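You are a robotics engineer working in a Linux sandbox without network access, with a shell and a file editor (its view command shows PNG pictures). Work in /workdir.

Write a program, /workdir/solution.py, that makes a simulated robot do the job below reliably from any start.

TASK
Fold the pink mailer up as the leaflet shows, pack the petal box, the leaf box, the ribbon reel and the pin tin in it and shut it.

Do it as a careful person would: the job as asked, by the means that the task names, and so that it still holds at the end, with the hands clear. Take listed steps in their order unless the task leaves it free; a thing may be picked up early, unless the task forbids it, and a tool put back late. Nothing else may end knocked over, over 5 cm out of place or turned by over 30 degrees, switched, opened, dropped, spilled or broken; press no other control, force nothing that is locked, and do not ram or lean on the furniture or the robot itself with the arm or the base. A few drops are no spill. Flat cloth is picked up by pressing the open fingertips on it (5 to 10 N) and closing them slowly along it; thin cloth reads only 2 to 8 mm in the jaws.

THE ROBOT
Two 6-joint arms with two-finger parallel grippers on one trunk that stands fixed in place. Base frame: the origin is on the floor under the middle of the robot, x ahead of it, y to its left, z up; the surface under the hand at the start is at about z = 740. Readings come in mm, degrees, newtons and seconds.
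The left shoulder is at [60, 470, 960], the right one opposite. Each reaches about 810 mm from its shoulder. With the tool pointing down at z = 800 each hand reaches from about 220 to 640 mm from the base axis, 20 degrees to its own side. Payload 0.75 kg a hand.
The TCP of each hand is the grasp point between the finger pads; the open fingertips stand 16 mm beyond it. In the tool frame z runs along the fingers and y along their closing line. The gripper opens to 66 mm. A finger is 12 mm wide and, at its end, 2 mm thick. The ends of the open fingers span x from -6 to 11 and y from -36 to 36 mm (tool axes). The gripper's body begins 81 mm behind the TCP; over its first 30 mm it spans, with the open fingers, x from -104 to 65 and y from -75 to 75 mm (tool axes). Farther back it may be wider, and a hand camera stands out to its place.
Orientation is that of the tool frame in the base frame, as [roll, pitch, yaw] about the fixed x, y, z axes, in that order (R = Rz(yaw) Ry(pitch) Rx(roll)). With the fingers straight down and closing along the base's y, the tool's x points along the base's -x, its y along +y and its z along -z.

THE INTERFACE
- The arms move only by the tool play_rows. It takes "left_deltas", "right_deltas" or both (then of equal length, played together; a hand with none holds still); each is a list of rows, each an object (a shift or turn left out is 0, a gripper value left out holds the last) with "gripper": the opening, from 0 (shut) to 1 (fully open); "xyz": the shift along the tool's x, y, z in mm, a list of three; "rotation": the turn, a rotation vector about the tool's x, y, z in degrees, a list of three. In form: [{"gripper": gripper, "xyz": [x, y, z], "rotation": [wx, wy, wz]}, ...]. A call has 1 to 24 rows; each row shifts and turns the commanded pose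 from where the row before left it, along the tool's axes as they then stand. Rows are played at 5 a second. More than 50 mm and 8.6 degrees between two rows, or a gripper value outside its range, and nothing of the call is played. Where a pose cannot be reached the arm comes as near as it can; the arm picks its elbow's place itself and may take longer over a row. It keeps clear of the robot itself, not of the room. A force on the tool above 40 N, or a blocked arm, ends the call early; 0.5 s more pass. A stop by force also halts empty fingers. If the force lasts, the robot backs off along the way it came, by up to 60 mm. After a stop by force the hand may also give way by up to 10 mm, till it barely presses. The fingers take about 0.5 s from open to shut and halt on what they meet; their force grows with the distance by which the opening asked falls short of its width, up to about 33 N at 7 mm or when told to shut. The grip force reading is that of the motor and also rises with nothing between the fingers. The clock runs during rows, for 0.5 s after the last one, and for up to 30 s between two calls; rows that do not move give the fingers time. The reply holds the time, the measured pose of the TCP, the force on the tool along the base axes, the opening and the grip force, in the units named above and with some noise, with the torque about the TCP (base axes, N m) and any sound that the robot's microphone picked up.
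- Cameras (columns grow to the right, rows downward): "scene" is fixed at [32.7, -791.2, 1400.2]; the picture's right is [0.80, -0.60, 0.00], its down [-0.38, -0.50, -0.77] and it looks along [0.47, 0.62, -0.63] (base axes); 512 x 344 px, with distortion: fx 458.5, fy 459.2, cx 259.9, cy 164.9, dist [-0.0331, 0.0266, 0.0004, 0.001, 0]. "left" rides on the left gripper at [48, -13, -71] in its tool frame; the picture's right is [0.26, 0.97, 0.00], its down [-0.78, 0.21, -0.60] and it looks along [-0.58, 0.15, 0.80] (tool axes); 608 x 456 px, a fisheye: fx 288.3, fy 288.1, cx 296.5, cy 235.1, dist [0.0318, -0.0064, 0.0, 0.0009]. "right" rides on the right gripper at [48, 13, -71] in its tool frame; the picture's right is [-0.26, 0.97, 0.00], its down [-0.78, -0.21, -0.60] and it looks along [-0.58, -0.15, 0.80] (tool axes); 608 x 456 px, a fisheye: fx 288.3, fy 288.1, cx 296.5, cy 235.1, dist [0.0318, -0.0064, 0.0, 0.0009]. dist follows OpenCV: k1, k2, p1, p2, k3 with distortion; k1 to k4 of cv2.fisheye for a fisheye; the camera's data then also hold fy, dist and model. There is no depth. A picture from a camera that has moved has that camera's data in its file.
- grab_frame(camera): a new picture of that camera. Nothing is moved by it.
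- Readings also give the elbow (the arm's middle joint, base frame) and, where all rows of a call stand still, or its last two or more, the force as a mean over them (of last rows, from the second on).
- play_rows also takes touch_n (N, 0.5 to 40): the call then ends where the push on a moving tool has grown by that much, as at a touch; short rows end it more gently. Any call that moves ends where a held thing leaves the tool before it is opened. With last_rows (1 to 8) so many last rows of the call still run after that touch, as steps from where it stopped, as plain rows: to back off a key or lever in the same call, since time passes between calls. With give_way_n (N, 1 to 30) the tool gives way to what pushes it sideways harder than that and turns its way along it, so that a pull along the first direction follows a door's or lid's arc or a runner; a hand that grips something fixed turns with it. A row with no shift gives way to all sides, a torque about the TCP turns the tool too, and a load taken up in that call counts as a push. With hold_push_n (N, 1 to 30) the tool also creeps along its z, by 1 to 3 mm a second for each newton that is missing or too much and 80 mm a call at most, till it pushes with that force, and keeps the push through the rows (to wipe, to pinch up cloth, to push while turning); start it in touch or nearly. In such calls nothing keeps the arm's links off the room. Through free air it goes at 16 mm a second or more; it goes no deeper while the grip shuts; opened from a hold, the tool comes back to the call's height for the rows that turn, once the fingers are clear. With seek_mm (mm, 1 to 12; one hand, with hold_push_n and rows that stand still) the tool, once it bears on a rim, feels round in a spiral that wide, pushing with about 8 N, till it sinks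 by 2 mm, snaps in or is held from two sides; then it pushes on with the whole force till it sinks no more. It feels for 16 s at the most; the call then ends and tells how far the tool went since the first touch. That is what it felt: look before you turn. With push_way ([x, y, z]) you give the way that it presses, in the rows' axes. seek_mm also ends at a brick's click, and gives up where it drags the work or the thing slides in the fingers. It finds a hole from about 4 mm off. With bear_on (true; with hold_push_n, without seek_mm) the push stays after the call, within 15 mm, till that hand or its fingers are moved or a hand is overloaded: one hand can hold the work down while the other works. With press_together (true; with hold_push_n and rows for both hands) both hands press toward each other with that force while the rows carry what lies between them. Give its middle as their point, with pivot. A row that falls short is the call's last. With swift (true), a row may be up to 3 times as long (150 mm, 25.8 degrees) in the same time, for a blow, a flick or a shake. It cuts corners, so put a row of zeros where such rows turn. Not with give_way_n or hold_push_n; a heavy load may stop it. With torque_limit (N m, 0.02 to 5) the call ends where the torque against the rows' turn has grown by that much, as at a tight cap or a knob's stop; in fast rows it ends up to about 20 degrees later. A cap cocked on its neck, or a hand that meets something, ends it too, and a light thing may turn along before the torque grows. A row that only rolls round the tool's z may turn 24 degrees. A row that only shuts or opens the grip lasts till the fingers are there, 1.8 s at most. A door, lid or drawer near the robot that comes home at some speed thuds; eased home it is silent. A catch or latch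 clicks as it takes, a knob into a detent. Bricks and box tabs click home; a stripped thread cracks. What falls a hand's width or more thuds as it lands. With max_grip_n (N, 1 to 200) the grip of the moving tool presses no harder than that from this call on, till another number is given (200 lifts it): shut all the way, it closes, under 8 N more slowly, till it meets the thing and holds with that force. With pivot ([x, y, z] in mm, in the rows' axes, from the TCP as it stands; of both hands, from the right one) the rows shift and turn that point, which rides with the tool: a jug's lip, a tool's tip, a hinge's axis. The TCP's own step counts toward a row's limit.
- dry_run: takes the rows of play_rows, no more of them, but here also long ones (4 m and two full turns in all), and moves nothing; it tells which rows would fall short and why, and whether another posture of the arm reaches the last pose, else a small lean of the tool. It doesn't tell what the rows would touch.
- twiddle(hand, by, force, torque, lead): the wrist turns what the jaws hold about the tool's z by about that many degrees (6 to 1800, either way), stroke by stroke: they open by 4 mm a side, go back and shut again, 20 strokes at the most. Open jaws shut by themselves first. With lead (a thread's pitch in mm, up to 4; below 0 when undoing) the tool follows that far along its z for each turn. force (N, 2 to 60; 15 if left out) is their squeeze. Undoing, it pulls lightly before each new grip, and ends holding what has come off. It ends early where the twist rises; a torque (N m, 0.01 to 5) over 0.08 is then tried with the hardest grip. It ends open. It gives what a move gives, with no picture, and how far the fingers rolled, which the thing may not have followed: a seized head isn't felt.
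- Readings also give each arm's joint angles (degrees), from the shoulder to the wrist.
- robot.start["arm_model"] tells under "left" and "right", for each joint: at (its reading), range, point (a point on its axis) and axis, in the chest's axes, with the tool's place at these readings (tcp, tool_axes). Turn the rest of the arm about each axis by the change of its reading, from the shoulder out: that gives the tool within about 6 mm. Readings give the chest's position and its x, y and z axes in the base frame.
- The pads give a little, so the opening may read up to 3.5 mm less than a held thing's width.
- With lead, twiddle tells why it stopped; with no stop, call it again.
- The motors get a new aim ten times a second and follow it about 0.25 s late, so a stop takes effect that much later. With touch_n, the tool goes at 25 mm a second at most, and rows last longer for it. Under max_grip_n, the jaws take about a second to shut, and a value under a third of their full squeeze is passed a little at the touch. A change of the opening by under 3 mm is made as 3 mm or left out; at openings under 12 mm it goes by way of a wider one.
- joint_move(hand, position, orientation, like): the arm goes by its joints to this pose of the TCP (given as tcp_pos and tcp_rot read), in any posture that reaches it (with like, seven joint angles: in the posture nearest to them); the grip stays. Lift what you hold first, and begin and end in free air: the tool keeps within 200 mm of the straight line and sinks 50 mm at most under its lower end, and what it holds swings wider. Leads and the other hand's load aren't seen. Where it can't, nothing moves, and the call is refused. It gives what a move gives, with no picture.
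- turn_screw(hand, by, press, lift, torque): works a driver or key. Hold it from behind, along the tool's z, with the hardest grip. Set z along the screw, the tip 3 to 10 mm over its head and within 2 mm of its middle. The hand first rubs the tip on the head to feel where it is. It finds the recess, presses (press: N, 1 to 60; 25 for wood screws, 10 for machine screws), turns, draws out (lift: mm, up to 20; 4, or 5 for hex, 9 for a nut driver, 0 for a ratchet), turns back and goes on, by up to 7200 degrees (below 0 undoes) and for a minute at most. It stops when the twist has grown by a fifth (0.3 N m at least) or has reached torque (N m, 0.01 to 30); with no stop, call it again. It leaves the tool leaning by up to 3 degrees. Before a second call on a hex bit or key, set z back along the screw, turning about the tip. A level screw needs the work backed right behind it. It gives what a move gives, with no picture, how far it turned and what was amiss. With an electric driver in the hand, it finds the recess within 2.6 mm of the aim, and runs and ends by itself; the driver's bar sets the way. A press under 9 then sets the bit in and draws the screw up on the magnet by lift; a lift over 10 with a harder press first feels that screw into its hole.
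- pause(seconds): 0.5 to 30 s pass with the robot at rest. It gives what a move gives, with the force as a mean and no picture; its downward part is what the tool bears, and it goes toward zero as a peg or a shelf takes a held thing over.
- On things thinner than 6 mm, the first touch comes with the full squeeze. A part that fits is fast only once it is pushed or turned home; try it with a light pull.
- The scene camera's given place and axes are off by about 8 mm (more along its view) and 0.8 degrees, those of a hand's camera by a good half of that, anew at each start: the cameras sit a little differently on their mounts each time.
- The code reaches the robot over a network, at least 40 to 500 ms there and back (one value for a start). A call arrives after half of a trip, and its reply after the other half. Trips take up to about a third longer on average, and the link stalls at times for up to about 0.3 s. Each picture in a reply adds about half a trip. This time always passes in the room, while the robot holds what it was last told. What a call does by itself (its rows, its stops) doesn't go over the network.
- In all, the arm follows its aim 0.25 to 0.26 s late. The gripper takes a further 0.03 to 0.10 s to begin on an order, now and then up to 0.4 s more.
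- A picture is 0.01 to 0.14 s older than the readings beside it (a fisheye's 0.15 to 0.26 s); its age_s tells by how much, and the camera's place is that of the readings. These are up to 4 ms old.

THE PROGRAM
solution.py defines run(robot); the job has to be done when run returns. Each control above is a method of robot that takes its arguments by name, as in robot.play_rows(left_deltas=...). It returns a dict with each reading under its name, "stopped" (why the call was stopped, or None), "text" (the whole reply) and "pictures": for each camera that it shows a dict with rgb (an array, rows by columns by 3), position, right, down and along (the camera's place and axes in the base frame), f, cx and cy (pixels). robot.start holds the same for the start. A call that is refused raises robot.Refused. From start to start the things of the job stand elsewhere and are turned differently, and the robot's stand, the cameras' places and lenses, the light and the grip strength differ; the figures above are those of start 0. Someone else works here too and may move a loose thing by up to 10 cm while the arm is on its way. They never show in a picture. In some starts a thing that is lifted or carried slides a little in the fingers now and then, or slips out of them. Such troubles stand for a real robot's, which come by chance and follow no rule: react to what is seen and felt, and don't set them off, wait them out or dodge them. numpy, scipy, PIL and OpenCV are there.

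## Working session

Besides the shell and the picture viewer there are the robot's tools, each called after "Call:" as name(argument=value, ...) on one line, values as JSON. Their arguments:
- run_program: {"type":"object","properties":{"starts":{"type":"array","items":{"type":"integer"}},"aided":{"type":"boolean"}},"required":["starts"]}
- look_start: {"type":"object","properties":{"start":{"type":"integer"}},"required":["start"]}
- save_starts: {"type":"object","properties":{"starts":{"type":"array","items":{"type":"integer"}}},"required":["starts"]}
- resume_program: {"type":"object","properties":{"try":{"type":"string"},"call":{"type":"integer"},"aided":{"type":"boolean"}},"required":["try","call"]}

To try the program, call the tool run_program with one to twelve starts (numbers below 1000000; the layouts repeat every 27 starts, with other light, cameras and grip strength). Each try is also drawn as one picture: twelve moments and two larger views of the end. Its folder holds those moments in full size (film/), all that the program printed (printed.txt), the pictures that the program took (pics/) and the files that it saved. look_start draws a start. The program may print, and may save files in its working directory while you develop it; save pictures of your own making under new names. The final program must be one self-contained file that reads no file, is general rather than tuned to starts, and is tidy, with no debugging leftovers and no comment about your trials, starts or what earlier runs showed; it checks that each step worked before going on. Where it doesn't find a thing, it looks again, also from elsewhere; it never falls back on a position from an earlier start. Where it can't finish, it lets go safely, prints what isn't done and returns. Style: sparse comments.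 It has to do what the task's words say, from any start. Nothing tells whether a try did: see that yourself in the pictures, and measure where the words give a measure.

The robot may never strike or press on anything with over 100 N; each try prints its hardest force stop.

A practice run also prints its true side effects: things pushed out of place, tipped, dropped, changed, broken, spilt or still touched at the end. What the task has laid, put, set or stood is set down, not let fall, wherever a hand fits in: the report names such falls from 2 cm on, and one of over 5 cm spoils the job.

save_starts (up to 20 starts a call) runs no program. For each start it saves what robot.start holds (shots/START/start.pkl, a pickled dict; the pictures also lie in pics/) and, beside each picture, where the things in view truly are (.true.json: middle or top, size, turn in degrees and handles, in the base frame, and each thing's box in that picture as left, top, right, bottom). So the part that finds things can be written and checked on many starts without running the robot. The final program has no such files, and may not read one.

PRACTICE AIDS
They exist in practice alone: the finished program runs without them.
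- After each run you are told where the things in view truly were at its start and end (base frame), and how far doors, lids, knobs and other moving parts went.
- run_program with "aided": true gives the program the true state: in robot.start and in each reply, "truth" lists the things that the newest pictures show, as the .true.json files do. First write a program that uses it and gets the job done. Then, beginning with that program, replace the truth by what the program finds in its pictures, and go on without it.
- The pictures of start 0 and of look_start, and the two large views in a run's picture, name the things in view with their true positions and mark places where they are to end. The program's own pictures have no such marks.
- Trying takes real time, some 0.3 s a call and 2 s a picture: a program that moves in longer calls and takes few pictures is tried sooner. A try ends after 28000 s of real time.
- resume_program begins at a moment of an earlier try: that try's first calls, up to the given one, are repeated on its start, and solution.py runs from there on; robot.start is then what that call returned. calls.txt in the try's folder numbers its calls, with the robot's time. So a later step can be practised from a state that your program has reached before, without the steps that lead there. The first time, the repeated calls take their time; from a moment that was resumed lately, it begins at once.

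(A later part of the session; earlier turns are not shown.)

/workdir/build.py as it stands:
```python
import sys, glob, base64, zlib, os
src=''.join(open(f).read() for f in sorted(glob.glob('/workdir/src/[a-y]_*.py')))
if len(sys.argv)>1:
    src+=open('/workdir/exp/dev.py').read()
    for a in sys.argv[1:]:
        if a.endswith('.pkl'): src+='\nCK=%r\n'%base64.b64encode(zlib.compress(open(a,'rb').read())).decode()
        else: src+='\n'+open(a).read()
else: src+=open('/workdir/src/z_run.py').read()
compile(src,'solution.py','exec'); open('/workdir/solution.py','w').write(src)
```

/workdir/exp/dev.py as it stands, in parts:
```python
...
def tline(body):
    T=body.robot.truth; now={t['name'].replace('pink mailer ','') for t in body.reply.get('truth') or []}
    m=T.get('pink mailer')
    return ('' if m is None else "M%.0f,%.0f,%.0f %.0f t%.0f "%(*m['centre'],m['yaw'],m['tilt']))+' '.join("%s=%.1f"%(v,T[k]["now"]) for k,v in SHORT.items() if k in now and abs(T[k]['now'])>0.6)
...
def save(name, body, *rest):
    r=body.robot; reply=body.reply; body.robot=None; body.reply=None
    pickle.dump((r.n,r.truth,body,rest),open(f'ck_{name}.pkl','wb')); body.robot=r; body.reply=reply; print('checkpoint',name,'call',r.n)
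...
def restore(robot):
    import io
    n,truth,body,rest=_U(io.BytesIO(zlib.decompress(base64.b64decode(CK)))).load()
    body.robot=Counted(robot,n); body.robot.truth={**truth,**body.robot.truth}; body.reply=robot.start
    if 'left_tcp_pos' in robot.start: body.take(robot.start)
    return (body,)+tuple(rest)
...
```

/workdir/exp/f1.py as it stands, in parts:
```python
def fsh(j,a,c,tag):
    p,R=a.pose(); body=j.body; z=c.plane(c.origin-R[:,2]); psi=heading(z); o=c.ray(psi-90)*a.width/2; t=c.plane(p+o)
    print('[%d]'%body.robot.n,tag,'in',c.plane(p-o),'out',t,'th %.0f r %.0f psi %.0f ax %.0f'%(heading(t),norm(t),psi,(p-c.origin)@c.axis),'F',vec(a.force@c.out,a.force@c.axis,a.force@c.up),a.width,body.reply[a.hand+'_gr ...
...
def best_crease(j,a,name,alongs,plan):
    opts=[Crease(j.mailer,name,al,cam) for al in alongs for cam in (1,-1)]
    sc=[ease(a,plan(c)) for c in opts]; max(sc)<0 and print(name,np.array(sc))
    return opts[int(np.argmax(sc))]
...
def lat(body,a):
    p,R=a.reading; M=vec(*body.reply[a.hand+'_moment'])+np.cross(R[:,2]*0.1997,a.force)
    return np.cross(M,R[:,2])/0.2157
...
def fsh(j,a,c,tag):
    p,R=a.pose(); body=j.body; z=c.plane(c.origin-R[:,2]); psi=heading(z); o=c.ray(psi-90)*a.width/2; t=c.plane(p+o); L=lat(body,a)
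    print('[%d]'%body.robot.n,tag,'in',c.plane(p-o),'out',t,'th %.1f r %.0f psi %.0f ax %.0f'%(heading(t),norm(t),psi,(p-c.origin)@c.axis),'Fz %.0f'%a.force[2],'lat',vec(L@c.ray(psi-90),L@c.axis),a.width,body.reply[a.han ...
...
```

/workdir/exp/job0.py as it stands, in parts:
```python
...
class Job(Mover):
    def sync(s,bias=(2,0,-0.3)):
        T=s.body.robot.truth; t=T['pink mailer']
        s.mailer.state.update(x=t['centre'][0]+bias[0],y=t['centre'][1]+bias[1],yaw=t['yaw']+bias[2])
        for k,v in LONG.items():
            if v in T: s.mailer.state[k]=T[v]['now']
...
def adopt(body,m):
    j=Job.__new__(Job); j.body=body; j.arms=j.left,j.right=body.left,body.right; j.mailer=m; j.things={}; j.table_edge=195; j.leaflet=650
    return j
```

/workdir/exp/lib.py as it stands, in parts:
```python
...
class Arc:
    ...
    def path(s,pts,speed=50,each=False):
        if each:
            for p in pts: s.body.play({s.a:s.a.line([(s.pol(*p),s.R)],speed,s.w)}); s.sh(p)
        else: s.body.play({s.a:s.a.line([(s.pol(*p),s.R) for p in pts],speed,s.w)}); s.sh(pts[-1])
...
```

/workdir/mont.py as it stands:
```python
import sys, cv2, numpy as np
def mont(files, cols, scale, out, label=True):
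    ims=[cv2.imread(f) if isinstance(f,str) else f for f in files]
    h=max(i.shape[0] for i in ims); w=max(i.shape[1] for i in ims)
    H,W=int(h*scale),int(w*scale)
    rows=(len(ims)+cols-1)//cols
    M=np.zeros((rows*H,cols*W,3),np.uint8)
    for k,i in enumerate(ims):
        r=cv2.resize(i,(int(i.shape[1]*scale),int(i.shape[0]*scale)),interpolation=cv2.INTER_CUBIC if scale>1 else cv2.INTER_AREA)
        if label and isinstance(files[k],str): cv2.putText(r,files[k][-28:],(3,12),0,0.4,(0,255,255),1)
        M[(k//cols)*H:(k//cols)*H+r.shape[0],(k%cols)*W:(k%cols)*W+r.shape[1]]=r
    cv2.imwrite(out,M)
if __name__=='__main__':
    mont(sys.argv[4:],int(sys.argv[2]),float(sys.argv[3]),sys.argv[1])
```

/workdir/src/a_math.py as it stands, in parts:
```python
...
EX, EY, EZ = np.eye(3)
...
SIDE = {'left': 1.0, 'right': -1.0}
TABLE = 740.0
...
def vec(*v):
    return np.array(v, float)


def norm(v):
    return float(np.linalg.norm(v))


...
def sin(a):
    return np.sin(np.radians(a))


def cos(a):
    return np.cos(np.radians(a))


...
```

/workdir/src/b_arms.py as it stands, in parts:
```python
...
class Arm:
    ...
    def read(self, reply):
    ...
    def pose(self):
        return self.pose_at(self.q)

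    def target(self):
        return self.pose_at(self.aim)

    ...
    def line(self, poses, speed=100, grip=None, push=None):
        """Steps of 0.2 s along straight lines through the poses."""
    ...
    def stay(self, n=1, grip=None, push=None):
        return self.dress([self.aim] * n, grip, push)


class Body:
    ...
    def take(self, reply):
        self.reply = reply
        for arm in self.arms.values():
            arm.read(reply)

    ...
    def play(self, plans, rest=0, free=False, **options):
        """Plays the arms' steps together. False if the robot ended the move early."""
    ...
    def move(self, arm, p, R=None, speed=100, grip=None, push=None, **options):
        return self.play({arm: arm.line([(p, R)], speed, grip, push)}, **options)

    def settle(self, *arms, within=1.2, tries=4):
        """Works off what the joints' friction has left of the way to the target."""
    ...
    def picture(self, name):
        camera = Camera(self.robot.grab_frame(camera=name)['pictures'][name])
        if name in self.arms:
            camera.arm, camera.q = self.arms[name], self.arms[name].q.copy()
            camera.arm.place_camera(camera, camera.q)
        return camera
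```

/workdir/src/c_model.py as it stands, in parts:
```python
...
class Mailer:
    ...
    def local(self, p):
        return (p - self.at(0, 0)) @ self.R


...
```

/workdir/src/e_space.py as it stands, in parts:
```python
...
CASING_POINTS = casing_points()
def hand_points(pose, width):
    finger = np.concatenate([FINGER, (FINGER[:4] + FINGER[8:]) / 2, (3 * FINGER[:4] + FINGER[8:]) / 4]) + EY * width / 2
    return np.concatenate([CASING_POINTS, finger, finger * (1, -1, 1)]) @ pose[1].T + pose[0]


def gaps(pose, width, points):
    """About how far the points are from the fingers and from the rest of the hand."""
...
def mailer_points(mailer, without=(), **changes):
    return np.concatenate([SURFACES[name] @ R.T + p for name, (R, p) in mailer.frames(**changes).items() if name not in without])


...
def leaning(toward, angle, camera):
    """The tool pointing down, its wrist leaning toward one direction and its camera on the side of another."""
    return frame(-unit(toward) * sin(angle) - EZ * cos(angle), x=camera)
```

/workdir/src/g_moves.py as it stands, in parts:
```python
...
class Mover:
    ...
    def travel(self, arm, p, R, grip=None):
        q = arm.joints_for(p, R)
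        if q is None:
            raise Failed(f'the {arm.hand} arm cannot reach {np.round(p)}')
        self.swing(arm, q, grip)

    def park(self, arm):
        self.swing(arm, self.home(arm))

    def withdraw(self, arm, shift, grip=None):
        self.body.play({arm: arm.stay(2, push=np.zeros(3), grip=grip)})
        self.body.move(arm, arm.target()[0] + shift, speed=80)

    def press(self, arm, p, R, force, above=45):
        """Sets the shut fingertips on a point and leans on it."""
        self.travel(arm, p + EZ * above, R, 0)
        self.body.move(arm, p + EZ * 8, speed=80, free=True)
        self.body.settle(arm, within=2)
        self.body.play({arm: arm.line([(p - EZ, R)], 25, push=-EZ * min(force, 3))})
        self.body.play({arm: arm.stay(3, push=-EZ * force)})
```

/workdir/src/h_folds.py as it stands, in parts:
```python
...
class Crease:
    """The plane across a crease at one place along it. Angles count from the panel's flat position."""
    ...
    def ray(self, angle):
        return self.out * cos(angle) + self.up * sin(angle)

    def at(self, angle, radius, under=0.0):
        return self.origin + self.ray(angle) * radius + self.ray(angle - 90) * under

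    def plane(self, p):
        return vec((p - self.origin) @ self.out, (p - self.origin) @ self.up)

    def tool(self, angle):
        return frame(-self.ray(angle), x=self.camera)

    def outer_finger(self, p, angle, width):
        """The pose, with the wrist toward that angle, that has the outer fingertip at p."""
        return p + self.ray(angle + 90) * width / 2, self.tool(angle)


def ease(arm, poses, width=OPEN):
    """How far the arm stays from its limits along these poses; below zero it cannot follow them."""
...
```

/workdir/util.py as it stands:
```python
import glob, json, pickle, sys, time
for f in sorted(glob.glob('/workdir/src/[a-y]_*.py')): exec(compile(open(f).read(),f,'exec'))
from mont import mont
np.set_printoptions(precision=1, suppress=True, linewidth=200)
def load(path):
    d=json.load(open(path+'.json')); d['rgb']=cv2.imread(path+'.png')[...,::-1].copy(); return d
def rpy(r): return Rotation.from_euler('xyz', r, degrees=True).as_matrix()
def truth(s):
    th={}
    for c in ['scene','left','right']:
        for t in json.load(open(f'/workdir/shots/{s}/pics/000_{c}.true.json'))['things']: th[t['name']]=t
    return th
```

Call:
resume_program(try="030_start17", call=149, aided=true)

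```text
start 17: the program ran to its end; ended at 455 s after 42 calls; force stops 0; side effects: kit box is still touched; picture: runs/031_start17/film.png
truly, at the start (base frame, mm): pink mailer middle [313.0, 48.0, 741.0], turned -88.0 degrees; petal box middle [377.0, 341.0, 749.0], turned -130.0 degrees; pink mailer inside top [317.0, 48.0, 743.0], turned -88.0 degrees; leaf box middle [284.0, -254.0, 748.0], turned -111.0 degrees; ribbon reel middle [543.0, 245.0, 749.0], turned -92.0 degrees; pin tin middle [466.0, -199.0, 748.0], turned -123.0 degrees; pink mailer left inner wall middle [307.0, 222.0, 741.0], turned to 0.0 degrees (shut 90.0, open 0.0); pink mailer left wall top middle [308.0, 193.0, 741.0], turned to 0.0 degrees (shut 90.0, open 0.0); pink mailer left outer wall middle [309.0, 163.0, 741.0], turned to -0.0 degrees (shut 90.0, open 0.0); pink mailer left back ear middle [389.0, 160.0, 741.0], turned to 0.0 degrees (shut 90.0, open 0.0); pink mailer right wall top middle [318.0, -96.0, 741.0], turned to 0.0 degrees (shut 90.0, open 0.0); pink mailer right inner wall middle [319.0, -126.0, 741.0], turned to 0.0 degrees (shut 90.0, open 0.0); pink mailer right front ear middle [237.0, -63.0, 741.0], turned to -0.0 degrees (shut 90.0, open 0.0); pink mailer right outer wall middle [317.0, -67.0, 741.0], turned to -0.0 degrees (shut 90.0, open 0.0); pink mailer left front ear middle [230.0, 154.0, 741.0], turned to -0.0 degrees (shut 90.0, open 0.0); pink mailer left lid wing middle [471.0, 150.0, 741.0], turned to 0.0 degrees (shut 90.0, open 0.0)
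truly, at the end (base frame, mm): pink mailer middle [373.0, 49.0, 741.0], turned -164.0 degrees; petal box middle [377.0, 341.0, 749.0], turned -130.0 degrees; pink mailer inside top [374.0, 45.0, 743.0], turned -164.0 degrees; leaf box middle [330.0, -400.0, 748.0], turned -111.0 degrees; ribbon reel middle [543.0, 245.0, 749.0], turned -92.0 degrees; pin tin middle [480.0, -401.0, 748.0], turned -123.0 degrees; pink mailer front wall middle [351.0, 127.0, 743.0], turned to 4.3 degrees (shut 90.0, open 0.0); pink mailer back wall middle [389.0, -5.0, 768.0], turned to 85.8 degrees (shut 90.0, open 0.0); pink mailer tuck flap middle [409.0, -75.0, 902.0], turned to 6.0 degrees (shut 90.0, open 0.0); pink mailer left outer wall middle [484.0, 81.0, 741.0], turned to 0.0 degrees (shut 90.0, open 0.0); pink mailer right outer wall middle [263.0, 17.0, 742.0], turned to 0.0 degrees (shut 90.0, open 0.0); pink mailer left front ear middle [455.0, 156.0, 743.0], turned to 0.0 degrees (shut 90.0, open 0.0); pink mailer right front ear middle [247.0, 95.0, 743.0], turned to 0.1 degrees (shut 90.0, open 0.0); pink mailer lid middle [398.0, -36.0, 838.0], turned to -30.4 degrees (shut 90.0, open 0.0); pink mailer left back ear middle [494.0, 13.0, 766.0], turned to -30.1 degrees (shut 90.0, open 0.0); pink mailer right back ear middle [291.0, -46.0, 766.0], turned to -30.1 degrees (shut 90.0, open 0.0)
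truly, parts that move: pink mailer left inner wall turns from 90 (shut) to 0 (open) degrees: 0 at the start, 0 to 0 on the way, 0 at the end; pink mailer left wall top turns from 90 (shut) to 0 (open) degrees: 0 at the start, 0 to 0.1 on the way, 0.1 at the end; pink mailer left outer wall turns from 90 (shut) to 0 (open) degrees: -0 at the start, -0 to -0 on the way, 0 at the end; pink mailer left back ear turns from 90 (shut) to 0 (open) degrees: 0 at the start, -56.8 to 0.1 on the way, -30.1 at the end; pink mailer right wall top turns from 90 (shut) to 0 (open) degrees: 0 at the start, 0 to 0 on the way, -0 at the end; pink mailer right inner wall turns from 90 (shut) to 0 (open) degrees: 0 at the start, 0 to 0 on the way, 0 at the end; pink mailer right front ear turns from 90 (shut) to 0 (open) degrees: -0 at the start, -0 to 0.1 on the way, 0.1 at the end; pink mailer right outer wall turns from 90 (shut) to 0 (open) degrees: -0 at the start, -0 to 0.2 on the way, 0 at the end
 4 lat [12.5  4.5] 2.7 32.8 M373,49,741 -164 t0 F=4.3 B=115.9 L=-39.5 T=-1.3
[153]    rest in [ 22.2 122.6] out [81.9 94.7] th 49.1 r 125 psi 65 ax 0 Fz -3 lat [-1.8 -6.8] 65.9 0.1 M373,49,741 -164 t0 F=4.3 B=61.3 L=-12.4 T=6.1
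[156] top 120 5 in [-11.1 113.4] out [ -8.6 112.5] th 94.3 r 113 psi 71 ax 1 Fz 2 lat [9.8 1.8] 2.7 33.1 M373,49,741 -164 t0 F=4.3 B=118.6 L=-42.1 T=-1.2
[159]    rest in [ 18.9 123.9] out [79.3 97.5] th 50.9 r 126 psi 66 ax 2 Fz -2 lat [-0.9 -2.7] 65.9 0.1 M373,49,741 -164 t0 F=4.3 B=66.8 L=-17.4 T=5.1
[162] top 120 25 in [-14.  112.6] out [-11.5 111.7] th 95.9 r 112 psi 70 ax 2 Fz 2 lat [ 7.6 -0.1] 2.7 33.2 M373,49,741 -164 t0 F=4.3 B=122.7 L=-46.4 T=-1.0
[165]    rest in [ 13.1 127.6] out [ 74.5 103.4] th 54.3 r 127 psi 69 ax -2 Fz -1 lat [-2.5 -5.3] 65.9 0.1 M373,49,741 -164 t0 F=4.3 B=71.5 L=-20.1 T=5.1
[167] top 135 0 in [-19.8 107.2] out [-17.7 106.4] th 99.4 r 108 psi 71 ax -1 Fz 5 lat [8.4 4.5] 2.2 32.9 M373,49,741 -164 t0 F=4.3 B=135.5 L=-61.0 T=2.9 Lbe=-2.1 Rbe=-2.1
[170]    rest in [ -3.2 126.6] out [ 60.7 110.5] th 61.2 r 126 psi 76 ax 0 Fz 0 lat [4.1 5.9] 65.9 0.0 M373,49,741 -164 t0 F=4.3 B=80.0 L=-21.9 T=5.5
[172] top 150 0 in [-28.  100.4] out [-25.7  99.6] th 104.4 r 103 psi 71 ax -0 Fz 11 lat [8.6 6.3] 2.5 32.9 M373,49,741 -164 t0 F=4.3 B=143.8 L=-67.2 Lbe=-20.0 Rbe=-20.0
[175]    rest in [-13.  126.9] out [ 52.  116.3] th 65.9 r 127 psi 81 ax 1 Fz 0 lat [4.8 8. ] 65.9 0.0 M373,49,741 -164 t0 F=4.3 B=85.1 L=-22.4 T=5.5
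[178] top 150 10 in [-27.2  98.8] out [-25.1  98.1] th 104.3 r 101 psi 71 ax -0 Fz 11 lat [6.4 4.2] 2.2 33.0 M373,49,741 -164 t0 F=4.3 B=146.9 L=-71.8 T=2.8 Lbe=-28.2 Rbe=-28.2
[181]    rest in [-18.1 126. ] out [ 47.3 117.3] th 68.1 r 126 psi 82 ax 0 Fz -0 lat [4.6 5.4] 65.9 0.0 M373,49,741 -164 t0 F=4.3 B=89.6 L=-25.8 T=5.4
[183] top 160 0 in [-32.9  93.1] out [-30.6  92.3] th 108.3 r 97 psi 72 ax 0 Fz 13 lat [4.5 3.3] 2.4 32.8 M373,49,741 -164 t0 F=4.3 B=154.9 L=-78.3 T=1.0 Lbe=-56.8 Rbe=-56.8
[186]    rest in [-24.2 125.2] out [ 41.2 118.5] th 70.8 r 125 psi 84 ax 1 Fz 1 lat [4.1 4.4] 65.8 0.1 M373,49,741 -164 t0 F=4.3 B=93.3 L=-27.6 T=5.4
[189] out in [  1.8 218.8] out [ 67.3 212.3] th 72.4 r 223 psi 84 ax -0 Fz -2 lat [-1.1 -0.8] 65.9 0.1 M373,49,741 -164 t0 F=4.3 B=85.9 L=-30.4 T=6.0 Lbe=-30.1 Rbe=-30.1
[191] later in [  3. 227.] out [ 68.5 219.9] th 72.7 r 230 psi 84 ax -2 Fz 0 lat [-2.  -4.1] 65.9 0.0 M373,49,741 -164 t0 F=4.3 B=85.8 L=-30.4 T=6.0 Lbe=-30.1 Rbe=-30.1
checkpoint p4 call 191
```

```bash
cd /workdir; cat > plan.py <<'E'
from util import *
import types
class FakeArm(Arm):
    def __init__(s,hand): s.hand,s.side,s.offset=hand,SIDE[hand],np.zeros(6)
L,R=FakeArm('left'),FakeArm('right')
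def apart(a,wa,b,wb): return min(min(gaps(a,wa,hand_points(b,wb))),min(gaps(b,wb,hand_points(a,wa))))
def mk(x,y,yaw,**k):
    m=Mailer(x,y,yaw); m.state.update({n.replace('_',' '):v for n,v in k.items()}); return m
def low(p,w): 
    P=hand_points(p,w); return P[:len(CASING_POINTS),2].min()-TABLE
E
cat > t1.py <<'E'
from plan import *
for cx,cy,yaw in ((372,50,-164),(320,40,-165),(350,20,-165)):
  m=mk(cx,cy,yaw,front=86)
  out=[]
  for cam in (1,-1):
    c=Crease(m,'back',0,cam)
    for psi in (60,70):
      P=lambda t:(c.at(t,53)+c.ray(min(t,psi))*69,c.tool(min(t,psi)))
      ts=(30,60,90,120,140,162)
      e=ease(R,[P(t) for t in ts],4)
      if e<0: print(cx,cam,psi,'R ease',e); continue
      for tip in ((0,-5),(0,-12),(40,-5),(-40,-5)):
        for lean in (20,25,30):
          for name,cd in (('back',m.R[:,1]),('front',-m.R[:,1]),('+x',m.R[:,0]),('-x',-m.R[:,0])):
            h=(m.at(*tip,3),leaning(-m.R[:,1],lean,cd))
            eh=ease(L,[h],0)
            g=min(min(gaps(h,0,mailer_points(m,without=('floor','left outer','right outer'),back=t,lid=min(t,psi)-t))) for t in (120,155))
            ap=min(apart(h,0,P(t),3) for t in ts[2:])
            out.append((min(eh,g+8,ap-10),cam,psi,tip,lean,name,round(e),round(eh),round(g),round(ap)))
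  for o in sorted(out,key=lambda o:-o[0])[:6]: print(cx,o)
E
python3 t1.py
```

```text
372 -1 60 R ease -50.0
372 -1 70 R ease -50.0
372 (np.float64(6.99087350200284), 1, 60, (0, -5), 25, '+x', 18, 8, -1, 20)
372 (np.float64(6.990873502002833), 1, 60, (0, -5), 25, '-x', 18, 8, -1, 20)
372 (np.float64(6.883758498591865), 1, 60, (-40, -5), 25, '+x', 18, 12, -1, 21)
372 (np.float64(6.873130451034124), 1, 60, (-40, -5), 25, '-x', 18, 12, -1, 20)
372 (np.float64(6.036348009779292), 1, 60, (0, -12), 20, '+x', 18, 14, -1, 16)
372 (np.float64(6.036348009779285), 1, 60, (0, -12), 20, '-x', 18, 13, -1, 16)
320 -1 60 R ease -50.0
320 -1 70 R ease -50.0
320 (np.float64(6.883758498591865), 1, 60, (-40, -5), 25, '+x', 24, 7, -1, 21)
320 (np.float64(6.693225810200229), 1, 60, (-40, -5), 25, '-x', 24, 7, -1, 20)
320 (np.float64(6.03634800977931), 1, 60, (0, -12), 20, '+x', 24, 10, -1, 16)
320 (np.float64(5.69704222022788), 1, 60, (0, -12), 20, 'back', 24, 9, -2, 21)
320 (np.float64(4.684855051594596), 1, 60, (0, -5), 20, 'back', 24, 10, 3, 15)
320 (np.float64(4.684855051594596), 1, 60, (-40, -5), 20, 'back', 24, 13, 3, 15)
350 -1 60 R ease -50.0
350 -1 70 R ease -50.0
350 (np.float64(6.990873502002854), 1, 60, (0, -5), 25, '+x', 22, 9, -1, 20)
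350 (np.float64(6.99087350200284), 1, 60, (0, -5), 25, '-x', 22, 8, -1, 20)
350 (np.float64(6.883758498591865), 1, 60, (-40, -5), 25, '+x', 22, 12, -1, 21)
350 (np.float64(6.8731304510341324), 1, 60, (-40, -5), 25, '-x', 22, 12, -1, 20)
350 (np.float64(6.036348009779317), 1, 60, (0, -12), 20, '-x', 22, 14, -1, 16)
350 (np.float64(6.03634800977931), 1, 60, (0, -12), 20, '+x', 22, 15, -1, 16)
```

```bash
cd /workdir; cat > t1.py <<'E'
from plan import *
import itertools
def holders(m,arm,leaf):
    for tip in itertools.product((-70,-35,0,35,70),(5,15,25)):
        for lean,dirs in ((0,(0,)),(15,range(0,360,45)),(30,range(0,360,45))):
            for d in dirs:
                for roll in range(0,360,90):
                    h=(m.at(*tip,3),leaning(m.R@vec(cos(d),sin(d),0),lean,m.R@vec(cos(roll),sin(roll),0)))
                    e=ease(arm,[h],0); P=hand_points(h,0)
                    e=min(e,(leaf+0.55*(P[:,2]-TABLE)-P[:,0]).min())
                    if e>5: yield (tip,lean,d,roll),h,e
for cx,cy,yaw,leaf in ((372,50,-164,620),(320,40,-165,530)):
  for lid in (-30,-48):
    m=mk(cx,cy,yaw,back=86,lid=lid)
    pts=np.concatenate([mailer_points(m,without=('floor','left outer','right outer'),front=t) for t in (110,135,158)])
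    H=[(k,h,e,min(gaps(h,0,pts))) for k,h,e in holders(m,R,leaf)]; H=[x for x in H if x[3]>3]
    out=[]
    for along in (-50,0,50):
      for cam in (1,-1):
        c=Crease(m,'front',along,cam)
        W=[c.outer_finger(c.at(t,43,1.4),p,0) for t,p in ((10,65),(100,75),(135,80),(162,82))]
        e=ease(L,W,0)
        if e<0: continue
        for k,h,eh,g in H:
            ap=min(apart(h,0,w,0) for w in W[2:])
            out.append((round(min(eh,g+5,ap-10,e)),along,cam,k,round(e),round(eh),round(g),round(ap)))
    for o in sorted(out,key=lambda o:-o[0])[:5]: print(cx,lid,o)
E
time python3 t1.py
```

```text
372 -30 (-10, -50, -1, ((70, 25), 15, 315, 90), 8, 8, 11, 0)
372 -30 (-29, -50, -1, ((70, 15), 0, 0, 90), 8, 8, 6, -19)
372 -30 (-31, -50, -1, ((70, 15), 15, 315, 0), 8, 6, 5, -21)
372 -30 (-31, 0, -1, ((70, 15), 0, 0, 90), 3, 8, 6, -21)
372 -30 (-32, -50, -1, ((70, 25), 15, 315, 0), 8, 8, 7, -22)
372 -48 (-2, -50, -1, ((70, 15), 15, 0, 90), 8, 7, 7, 8)
372 -48 (-2, -50, -1, ((70, 25), 15, 0, 90), 8, 10, 5, 8)
372 -48 (-10, -50, -1, ((70, 15), 15, 315, 270), 8, 7, 3, 0)
372 -48 (-10, -50, -1, ((70, 25), 15, 315, 90), 8, 8, 11, 0)
372 -48 (-10, -50, -1, ((70, 25), 15, 315, 270), 8, 9, 11, 0)
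320 -30 (-30, -50, -1, ((35, 15), 0, 0, 90), 3, 10, 7, -20)
320 -30 (-32, -50, -1, ((0, 15), 15, 0, 90), 3, 11, 3, -22)
320 -30 (-34, -50, -1, ((-35, 15), 15, 0, 90), 3, 7, 4, -24)
320 -30 (-37, -50, -1, ((70, 15), 15, 180, 90), 3, 6, 4, -27)
320 -30 (-39, -50, -1, ((35, 25), 15, 315, 0), 3, 9, 7, -29)
320 -48 (-29, -50, -1, ((35, 25), 0, 0, 90), 3, 11, 11, -19)
320 -48 (-30, -50, -1, ((0, 25), 15, 0, 90), 3, 13, 5, -20)
320 -48 (-30, -50, -1, ((35, 15), 0, 0, 90), 3, 10, 8, -20)
320 -48 (-31, -50, -1, ((35, 15), 15, 0, 0), 3, 6, 8, -21)
320 -48 (-31, -50, -1, ((35, 25), 0, 0, 0), 3, 11, 10, -21)
real	0m3.481s
user	0m3.390s
sys	0m0.292s
```

```bash
cd /workdir; sed -i 's/((10,65),(100,75),(135,80),(162,82))/((10,50),(100,48),(135,45),(162,42))/; s/for lid in (-30,-48)/for lid in (-20,-30)/; s/for cx,cy,yaw,leaf in .*/for cx,cy,yaw,leaf in ((372,50,-164,620),(320,40,-165,530),(370,0,-180,620),(360,0,-150,530)):/; s/\[:5\]/[:4]/' t1.py; python3 t1.py
```

```text
372 -20 (8, -50, -1, ((70, 25), 15, 315, 90), 11, 8, 5, 22)
372 -20 (-9, -50, -1, ((70, 15), 15, 315, 0), 11, 6, 5, 1)
372 -20 (-16, -50, 1, ((70, 15), 15, 315, 0), 10, 6, 5, -6)
372 -20 (-16, 0, 1, ((70, 15), 15, 315, 0), 5, 6, 5, -6)
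372 -30 (8, -50, -1, ((70, 25), 15, 315, 90), 11, 8, 11, 22)
372 -30 (6, -50, -1, ((70, 15), 0, 0, 90), 11, 8, 6, 16)
372 -30 (0, -50, -1, ((70, 25), 15, 315, 0), 11, 8, 7, 10)
372 -30 (-6, -50, 1, ((70, 25), 15, 315, 0), 10, 8, 7, 4)
320 -20 (-13, -50, -1, ((35, 15), 15, 315, 0), 8, 7, 4, -3)
320 -20 (-16, -50, 1, ((35, 15), 15, 315, 0), 4, 7, 4, -6)
320 -20 (-25, 0, -1, ((35, 15), 15, 315, 0), 6, 7, 4, -15)
320 -30 (-6, -50, 1, ((35, 25), 15, 315, 0), 4, 9, 7, 4)
320 -30 (-12, -50, -1, ((35, 25), 15, 315, 0), 8, 9, 7, -2)
320 -30 (-13, -50, -1, ((35, 15), 0, 0, 90), 8, 10, 7, -3)
320 -30 (-13, -50, -1, ((35, 15), 15, 315, 0), 8, 7, 4, -3)
370 -20 (10, -50, -1, ((70, 25), 15, 315, 90), 14, 11, 5, 22)
370 -20 (0, -50, -1, ((70, 25), 30, 315, 0), 14, 5, 4, 10)
370 -20 (-6, -50, -1, ((35, 25), 15, 315, 90), 14, 9, 6, 4)
370 -20 (-9, -50, -1, ((70, 15), 15, 315, 0), 14, 10, 5, 1)
370 -30 (11, -50, -1, ((70, 25), 15, 315, 90), 14, 11, 11, 22)
370 -30 (6, -50, -1, ((70, 15), 0, 0, 90), 14, 14, 6, 16)
370 -30 (0, -50, -1, ((70, 25), 15, 315, 0), 14, 12, 7, 10)
370 -30 (0, -50, -1, ((70, 25), 30, 315, 0), 14, 5, 4, 10)
```

```bash
cd /workdir; cat > t1.py <<'E'
from plan import *
import itertools
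def holders(m,arm,leaf):
    for tip in itertools.product((-45,0,45),(-22,-12)):
        for lean,dirs in ((0,(0,)),(10,range(180,361,45)),(20,range(180,361,45))):
            for d in dirs:
                for roll in range(0,360,90):
                    h=(m.at(*tip,3),leaning(m.R@vec(cos(d),sin(d),0),lean,m.R@vec(cos(roll),sin(roll),0)))
                    e=ease(arm,[h],0); P=hand_points(h,0)
                    e=min(e,(leaf+0.55*(P[:,2]-TABLE)-P[:,0]).min())
                    if e>3: yield (tip,lean,d,roll),h,e
for cx,cy,yaw,leaf in ((372,50,-164,620),(320,50,-165,530),(330,70,-180,530)):
  for psi in (55,65):
    m=mk(cx,cy,yaw,front=86)
    pts=np.concatenate([mailer_points(m,without=('floor','left outer','right outer'),back=t,lid=psi-t) for t in (110,135,155)])
    H=[(k,h,e,min(gaps(h,0,pts))) for k,h,e in holders(m,L,leaf)]; H=[x for x in H if x[3]>1]
    out=[]
    for along in (0,):
      for cam in (1,-1):
        c=Crease(m,'back',along,cam)
        P=lambda t:(c.at(t,53)+c.ray(min(t,psi))*69,c.tool(min(t,psi)))
        W=[P(t) for t in (30,60,90,120,140,162)]
        e=ease(R,W,0)
        if e<0: continue
        for k,h,eh,g in H:
            ap=min(apart(h,0,w,3) for w in W[3:])
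            out.append((round(min(eh,g+3,ap-10,e)),along,cam,k,round(e),round(eh),round(g),round(ap)))
    for o in sorted(out,key=lambda o:-o[0])[:5]: print(cx,psi,o)
E
time python3 t1.py
```

```text
372 55 (8, 0, 1, ((-45, -12), 20, 225, 0), 18, 13, 5, 21)
372 55 (8, 0, 1, ((-45, -12), 20, 225, 180), 18, 14, 5, 19)
372 55 (7, 0, 1, ((45, -12), 20, 315, 0), 18, 15, 5, 17)
372 55 (6, 0, 1, ((-45, -22), 10, 225, 90), 18, 15, 3, 18)
372 55 (6, 0, 1, ((-45, -22), 10, 315, 90), 18, 9, 3, 17)
372 65 (6, 0, 1, ((-45, -12), 20, 225, 0), 17, 13, 3, 17)
372 65 (0, 0, 1, ((-45, -22), 10, 225, 90), 17, 15, 3, 10)
372 65 (-2, 0, 1, ((-45, -22), 10, 270, 90), 17, 19, 1, 8)
372 65 (-3, 0, 1, ((0, -22), 10, 270, 90), 17, 15, 1, 7)
372 65 (-3, 0, 1, ((45, -22), 10, 270, 90), 17, 9, 1, 7)
320 55 (8, 0, 1, ((-45, -12), 20, 225, 0), 24, 19, 5, 21)
320 55 (8, 0, 1, ((-45, -12), 20, 225, 180), 24, 20, 5, 19)
320 55 (7, 0, 1, ((-45, -22), 20, 180, 90), 24, 12, 4, 23)
320 55 (6, 0, 1, ((-45, -22), 10, 225, 90), 24, 21, 3, 18)
320 55 (6, 0, 1, ((0, -22), 10, 225, 90), 24, 18, 3, 18)
320 65 (6, 0, 1, ((-45, -12), 20, 225, 0), 23, 19, 3, 17)
320 65 (0, 0, 1, ((-45, -22), 10, 225, 90), 23, 21, 3, 10)
320 65 (-2, 0, 1, ((-45, -22), 10, 270, 90), 23, 17, 1, 8)
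320 65 (-3, 0, 1, ((0, -22), 10, 270, 90), 23, 11, 1, 7)
320 65 (-4, 0, 1, ((-45, -12), 20, 225, 180), 23, 20, 5, 6)
330 55 (8, 0, 1, ((-45, -12), 20, 225, 0), 17, 15, 5, 21)
330 55 (8, 0, 1, ((-45, -12), 20, 225, 180), 17, 14, 5, 19)
330 55 (7, 0, 1, ((-45, -22), 20, 180, 90), 17, 8, 4, 23)
330 55 (6, 0, 1, ((-45, -22), 10, 225, 90), 17, 19, 3, 18)
330 55 (6, 0, 1, ((-45, -22), 10, 315, 90), 17, 23, 3, 17)
330 65 (6, 0, 1, ((-45, -12), 20, 225, 0), 21, 15, 3, 17)
330 65 (0, 0, 1, ((-45, -22), 10, 225, 90), 21, 19, 3, 10)
330 65 (0, 0, 1, ((45, -22), 10, 315, 90), 21, 8, 3, 10)
330 65 (-2, 0, 1, ((-45, -22), 10, 270, 90), 21, 23, 1, 8)
330 65 (-3, 0, 1, ((0, -22), 10, 270, 90), 21, 23, 1, 7)
real	0m4.186s
user	0m3.998s
sys	0m0.383s
```

```bash
cd /workdir; cat > exp/f2.py <<'E'
def lp(j,x,y,z,lean,cam):
    m=j.mailer; lean=vec(*lean,0); a=norm(lean)
    return m.at(x,y,z),leaning(m.R@lean if a else EX,a,m.R@vec(*cam,0))
def msh(j,a,tag):
    m=j.mailer; p,R=a.pose(); body=j.body
    print('[%d]'%body.robot.n,tag,a.hand[0],m.local(p),'e',(p-a.target()[0])@m.R,'lat',lat(body,a)@m.R,'Fz %.0f'%a.force[2],'w',a.width,'|',tline(body))
def sweep_front(j,a,h,top=160,psi=52,w=30):
    body,m=j.body,j.mailer
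    j.press(h,*lp(j,0,40,3,(0,42),(1,0)),16)
    c=best_crease(j,a,'front',(-30,30),lambda c:[c.outer_finger(c.at(t,43),psi,w) for t in (5,90,160)]); th=m.state['front']
    E=lambda t:c.at(t,53.2,1.4); f=c.ray(psi-5.6); d=(c.plane(E(th))[1]+0.5)/f[2]; low=E(th)-f*d
    j.travel(a,*c.outer_finger(E(th)+c.out*15+EZ*35,psi,w),grip=w)
    body.move(a,*c.outer_finger(low+c.out*10,psi,w),free=True); body.settle(a)
    body.move(a,*c.outer_finger(low,psi,w),speed=30,push=-c.out*2); fsh(j,a,c,'in')
    body.play({a:a.line([c.outer_finger(E(t)-f*k,psi,w) for t,k in ((th+8,d+1),(28,(d+13)/2),(42,12))],30,push=c.ray(120)*2)}); fsh(j,a,c,42)
    arc=lambda t0,t1:[c.outer_finger(c.at(t,41,1.4),psi,w) for t in np.linspace(t0,t1,2+int(abs(t1-t0)/12))[1:]]
    last=42
    for t in (100,135,top):
        body.play({a:a.line(arc(last,t),50,push=c.ray(t+90)*min(t*0.06,8))},rest=3); fsh(j,a,c,t); last=t
    body.play({a:a.line(arc(top,70),50,push=[0,0,0])}); body.move(a,a.target()[0]+c.ray(60)*40); fsh(j,a,c,'off')
    j.withdraw(h,EZ*45+m.R[:,1]*20)
def lift_lid(j,a,h,top=158,psi_top=55):
    body,m=j.body,j.mailer; s=h.side
    j.press(h,*lp(j,-45*s,-12,3,(-14*s,-14),(s,0)),16); msh(j,h,'hold')
    k=best_crease(j,a,'flap',(0,),lambda c:[c.outer_finger(c.at(a,45),b,30) for a,b in ((5,60),(90,100))]); th=m.state['flap']; w=30
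    c=Crease(m,'back',0); c.camera=k.camera
    E=k.at(th,47.8,1.4); f=k.ray(60-5.6)
    j.travel(a,*k.outer_finger(E+c.out*15+EZ*35,60,w),grip=w)
    low=E-f*(k.plane(E)[1]-0.5)/f[2]
    body.move(a,*k.outer_finger(low+c.out*10,60,w),free=True); body.settle(a)
    body.move(a,*k.outer_finger(low-c.out*2,60,w),speed=30)
    body.play({a:a.line([c.outer_finger(c.at(t,r,1.4),psi,w) for t,r,psi in ((6,196,52),(12,190,42),(18,175,36),(21,150,33),(22,122,32))],50)})
    body.play({a:a.line([(c.at(24,122),c.tool(30))],30,grip=0)},rest=3); fsh(j,a,c,'pinch')
    P=lambda t:(c.at(t,53)+c.ray(min(t,psi_top))*69,c.tool(min(t,psi_top)))
    arc=lambda t0,t1:[P(t) for t in np.linspace(t0,t1,2+int(abs(t1-t0)/10))[1:]]
    last=24
    for t in (55,90,130,top):
        body.play({a:a.line(arc(last,t),40,push=c.ray(t+90)*min(t*0.06,8)-c.ray(t)*2)},rest=3); fsh(j,a,c,t); last=t
    body.play({a:a.line(arc(top,86),40,push=[0,0,0])},rest=1); fsh(j,a,c,'back')
    body.play({a:a.stay(3,grip=60)}); body.move(a,a.target()[0]+c.ray(psi_top-5)*100); fsh(j,a,c,'out')
    j.withdraw(h,EZ*70)
def carry_box(j,a,goal):
    body,m=j.body,j.mailer; s=a.side
    G=lambda z:lp(j,-55*s,-55.5,z,(-28*s,0),(s,0))
    p,R=G(22); j.travel(a,p-R[:,2]*60,R,grip=35); body.move(a,p-R[:,2]*15,free=True); body.settle(a); body.move(a,p,speed=40)
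    body.play({a:a.stay(4,grip=0)}); msh(j,a,'pinch')
    a0=vec(*[m.state[k] for k in ('x','y','yaw')]); path=[G(42)]
    for t in np.linspace(0,1,9)[1:]:
        m.state.update(zip(('x','y','yaw'),a0+(vec(*goal)-a0)*t)); path.append(G(42))
    body.play({a:a.line(path,60)},free=True); msh(j,a,'carried'); body.settle(a)
    body.move(a,*G(22),speed=30,push=-3*EZ); body.play({a:a.stay(3,push=-12*EZ)}); msh(j,a,'set')
E
cat > exp/e18.py <<'E'
def look(j):
    j.body.picture('scene'); j.sync(); print('   look',tline(j.body))
def run(robot):
    body,m=restore(robot); L,R=body.left,body.right; j=adopt(body,m); j.sync()
    sweep_front(j,L,R); j.sync(); j.park(R); look(j)
    lift_lid(j,R,L); j.sync(); m.state.update(lid=-45); j.park(R); look(j); save('p5',body,m)
    carry_box(j,L,(380,0,-90)); look(j); save('p6',body,m)
E
python3 build.py exp/lib.py exp/job0.py exp/f1.py exp/f2.py exp/e18.py runs/028_start17/ck_p3.pkl
```

```text
(no output)
```

Call:
resume_program(try="028_start17", call=139, aided=true)

```text
start 17: the program ran to its end; ended at 385 s after 54 calls; force stops 0; side effects: kit box is still touched; picture: runs/032_start17/film.png
truly, at the start (base frame, mm): pink mailer middle [313.0, 48.0, 741.0], turned -88.0 degrees; petal box middle [377.0, 341.0, 749.0], turned -130.0 degrees; pink mailer inside top [317.0, 48.0, 743.0], turned -88.0 degrees; leaf box middle [284.0, -254.0, 748.0], turned -111.0 degrees; ribbon reel middle [543.0, 245.0, 749.0], turned -92.0 degrees; pin tin middle [466.0, -199.0, 748.0], turned -123.0 degrees; pink mailer left inner wall middle [307.0, 222.0, 741.0], turned to 0.0 degrees (shut 90.0, open 0.0); pink mailer left wall top middle [308.0, 193.0, 741.0], turned to 0.0 degrees (shut 90.0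, open 0.0); pink mailer left outer wall middle [309.0, 163.0, 741.0], turned to -0.0 degrees (shut 90.0, open 0.0); pink mailer left back ear middle [389.0, 160.0, 741.0], turned to 0.0 degrees (shut 90.0, open 0.0); pink mailer right wall top middle [318.0, -96.0, 741.0], turned to 0.0 degrees (shut 90.0, open 0.0); pink mailer right inner wall middle [319.0, -126.0, 741.0], turned to 0.0 degrees (shut 90.0, open 0.0); pink mailer right front ear middle [237.0, -63.0, 741.0], turned to -0.0 degrees (shut 90.0, open 0.0); pink mailer right outer wall middle [317.0, -67.0, 741.0], turned to -0.0 degrees (shut 90.0, open 0.0); pink mailer left front ear middle [230.0, 154.0, 741.0], turned to -0.0 degrees (shut 90.0, open 0.0); pink mailer left lid wing middle [471.0, 150.0, 741.0], turned to 0.0 degrees (shut 90.0, open 0.0)
truly, at the end (base frame, mm): pink mailer middle [378.0, 52.0, 741.0], turned -166.0 degrees; petal box middle [377.0, 341.0, 749.0], turned -130.0 degrees; pink mailer inside top [379.0, 48.0, 743.0], turned -166.0 degrees; leaf box middle [330.0, -400.0, 748.0], turned -111.0 degrees; ribbon reel middle [543.0, 245.0, 749.0], turned -92.0 degrees; pin tin middle [480.0, -401.0, 748.0], turned -123.0 degrees; pink mailer right front ear middle [254.0, 102.0, 748.0], turned to -0.1 degrees (shut 90.0, open 0.0); pink mailer front wall middle [359.0, 130.0, 748.0], turned to 15.5 degrees (shut 90.0, open 0.0); pink mailer right outer wall middle [266.0, 24.0, 742.0], turned to 0.4 degrees (shut 90.0, open 0.0); pink mailer right wall top middle [238.0, 17.0, 742.0], turned to -0.4 degrees (shut 90.0, open 0.0); pink mailer back wall middle [393.0, -8.0, 767.0], turned to 73.7 degrees (shut 90.0, open 0.0); pink mailer right back ear middle [291.0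, -41.0, 764.0], turned to -18.7 degrees (shut 90.0, open 0.0); pink mailer right inner wall middle [209.0, 10.0, 742.0], turned to -0.5 degrees (shut 90.0, open 0.0); pink mailer left front ear middle [464.0, 155.0, 748.0], turned to -0.2 degrees (shut 90.0, open 0.0); pink mailer right lid wing middle [313.0, -83.0, 821.0], turned to 0.8 degrees (shut 90.0, open 0.0); pink mailer lid middle [406.0, -59.0, 820.0], turned to -41.8 degrees (shut 90.0, open 0.0)
truly, parts that move: pink mailer left inner wall turns from 90 (shut) to 0 (open) degrees: 0 at the start, -0.1 to 0 on the way, -0.1 at the end; pink mailer left wall top turns from 90 (shut) to 0 (open) degrees: 0 at the start, 0 to 0.1 on the way, 0 at the end; pink mailer left outer wall turns from 90 (shut) to 0 (open) degrees: -0 at the start, -0 to 3.1 on the way, 0.1 at the end; pink mailer left back ear turns from 90 (shut) to 0 (open) degrees: 0 at the start, -40.2 to 0.3 on the way, -18.7 at the end; pink mailer right wall top turns from 90 (shut) to 0 (open) degrees: 0 at the start, -1.1 to 0 on the way, -0.4 at the end; pink mailer right inner wall turns from 90 (shut) to 0 (open) degrees: 0 at the start, -0.5 to 0 on the way, -0.5 at the end; pink mailer right front ear turns from 90 (shut) to 0 (open) degrees: -0 at the start, -0.1 to 0.1 on the way, -0.1 at the end; pink mailer right outer wall turns from 90 (shut) to 0 (open) degrees: -0 at the start, -0 to 2.7 on the way, 0.4 at the end
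-22.9  52.9] out [ 1.8 34. ] th 86.9 r 34 psi 53 ax 2 Fz 0 lat [10.5 -3.5] 31.1 3.9 M375,49,756 -164 t15 F=31.5 B=15.3 Lo=2.7 Ro=2.7
[154] 135 in [-43.5  37.1] out [-18.7  18.8] th 134.9 r 27 psi 54 ax -1 Fz 0 lat [ 7.6 -2.2] 30.8 3.8 M375,48,758 -164 t18 F=30.3 B=17.7 Lo=3.1 Ro=2.7
[155] 160 in [-48.1  19. ] out [-23.1   0.9] th 177.9 r 23 psi 54 ax 0 Fz 6 lat [ 8.2 -3.8] 30.9 4.5 M377,47,752 -165 t11 F=37.7 B=10.8 Lo=2.4 Ro=2.5
[157] off in [12.5 89.2] out [36.1 71. ] th 63.0 r 80 psi 52 ax -0 Fz -4 lat [-1.1  3.4] 29.8 0.1 M377,48,741 -165 t0 F=15.5 B=3.8 Lo=0.8 Ro=1.2
   look M378,51,741 -165 t0 F=15.5 B=3.7 Lo=0.7 Ro=1.1 Rt=-1.1
[166] hold l [-46.3 -12.8   5. ] e [-1.3 -0.8  3. ] lat [8.5 4.5 2.7] Fz 22 w 0.0 | M378,50,741 -165 t0 F=15.5 B=3.7 Lo=0.7 Ro=0.9
[172] pinch in [110.3  50.1] out [111.3  48.4] th 23.5 r 121 psi 30 ax -1 Fz 3 lat [-1.9  3.1] 2.0 33.5 M379,50,741 -165 t0 F=15.5 B=17.2 L=11.7 T=10.9 Lo=0.7
[173] 55 in [ 64.7 102. ] out [ 66.3 100.8] th 56.6 r 121 psi 53 ax 0 Fz -4 lat [ 7.6 -3.7] 2.0 32.9 M378,51,741 -166 t0 F=15.5 B=58.3 L=-2.7 T=4.7 Lo=0.7
[174] 90 in [ 33.8 112.6] out [ 36. 111.] th 72.0 r 117 psi 53 ax -0 Fz 3 lat [9.2 5.8] 2.7 33.4 M378,52,741 -166 t0 F=15.5 B=87.8 L=-28.3 T=-1.4 Lo=0.7
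[175] 130 in [ 3.6 98.6] out [ 5.2 97.5] th 86.9 r 98 psi 54 ax -1 Fz 6 lat [3.1 3.6] 2.0 32.5 M378,52,741 -166 t0 F=15.5 B=127.7 L=-72.0 T=5.1
[176] 158 in [-7.1 81. ] out [-5.3 79.8] th 93.8 r 80 psi 56 ax -1 Fz 15 lat [-4.2  6.5] 2.1 33.1 M378,52,741 -166 t0 F=15.5 B=150.3 L=-97.0 T=5.1 Lbe=-40.2
[177] back in [ 39.4 108.8] out [ 41.1 107.6] th 69.1 r 115 psi 55 ax 0 Fz -3 lat [-2.2 -7.5] 2.0 32.4 M378,52,741 -166 t0 F=15.5 B=88.1 L=-33.8 T=5.1 Lbe=-18.7 Lw=0.8 Rw=0.8
[179] out in [ 82.9 202.4] out [132.2 167.8] th 51.8 r 214 psi 55 ax -0 Fz -2 lat [ 0.3 -2.9] 60.2 0.1 M378,52,741 -166 t0 F=15.5 B=74.5 L=-41.3 T=6.4 Lbe=-18.7 Lw=0.8
   look M378,52,741 -166 t0 F=15.5 B=73.7 L=-41.8 Lbe=-18.7 Lw=0.8
checkpoint p5 call 183
[187] pinch l [-55.8 -52.6  25.5] e [-0.8  2.9  3.5] lat [-1.6  0.3 -0.9] Fz 1 w 0.0 | M378,52,741 -166 t0 F=15.5 B=73.7 L=-41.8 Lbe=-18.7 Lw=0.8
[189] carried l [-57.8 -55.2  38. ] e [-2.8  0.3 -4. ] lat [2.6 3.6 1.2] Fz -3 w 0.0 | M378,52,741 -166 t0 F=15.5 B=73.7 L=-41.8 Rbe=-18.7 Rw=0.8
[192] set l [-66.1 -63.3   7.2] e [-11.1  -7.8 -14.8] lat [0.7 0.  0.3] Fz 3 w 0.0 | M378,52,741 -166 t0 F=15.5 B=73.7 L=-41.8 Rbe=-18.7 Rw=0.8
   look M378,52,741 -166 t0 F=15.5 B=73.7 L=-41.8 Rbe=-18.7 Rw=0.8
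checkpoint p6 call 193
```

```bash
cd /workdir; python3 - <<'E'
s=open('exp/f2.py').read()
s=s.replace("lp(j,0,40,3,(0,42),(1,0)),16)","lp(j,0,15,3,(0,42),(1,0)),16)")
s=s.replace("    body.play({a:a.line(arc(top,70),50","    body.take(body.robot.pause(seconds=30)); fsh(j,a,c,'held')\n    body.play({a:a.line(arc(top,70),50")
s=s.replace("    body.play({a:a.line(arc(top,86),40","    body.take(body.robot.pause(seconds=30)); fsh(j,a,c,'held')\n    body.play({a:a.line(arc(top,90),40")
open('exp/f2.py','w').write(s)
E
python3 build.py exp/lib.py exp/job0.py exp/f1.py exp/f2.py exp/e18.py runs/028_start17/ck_p3.pkl
```

```text
(no output)
```

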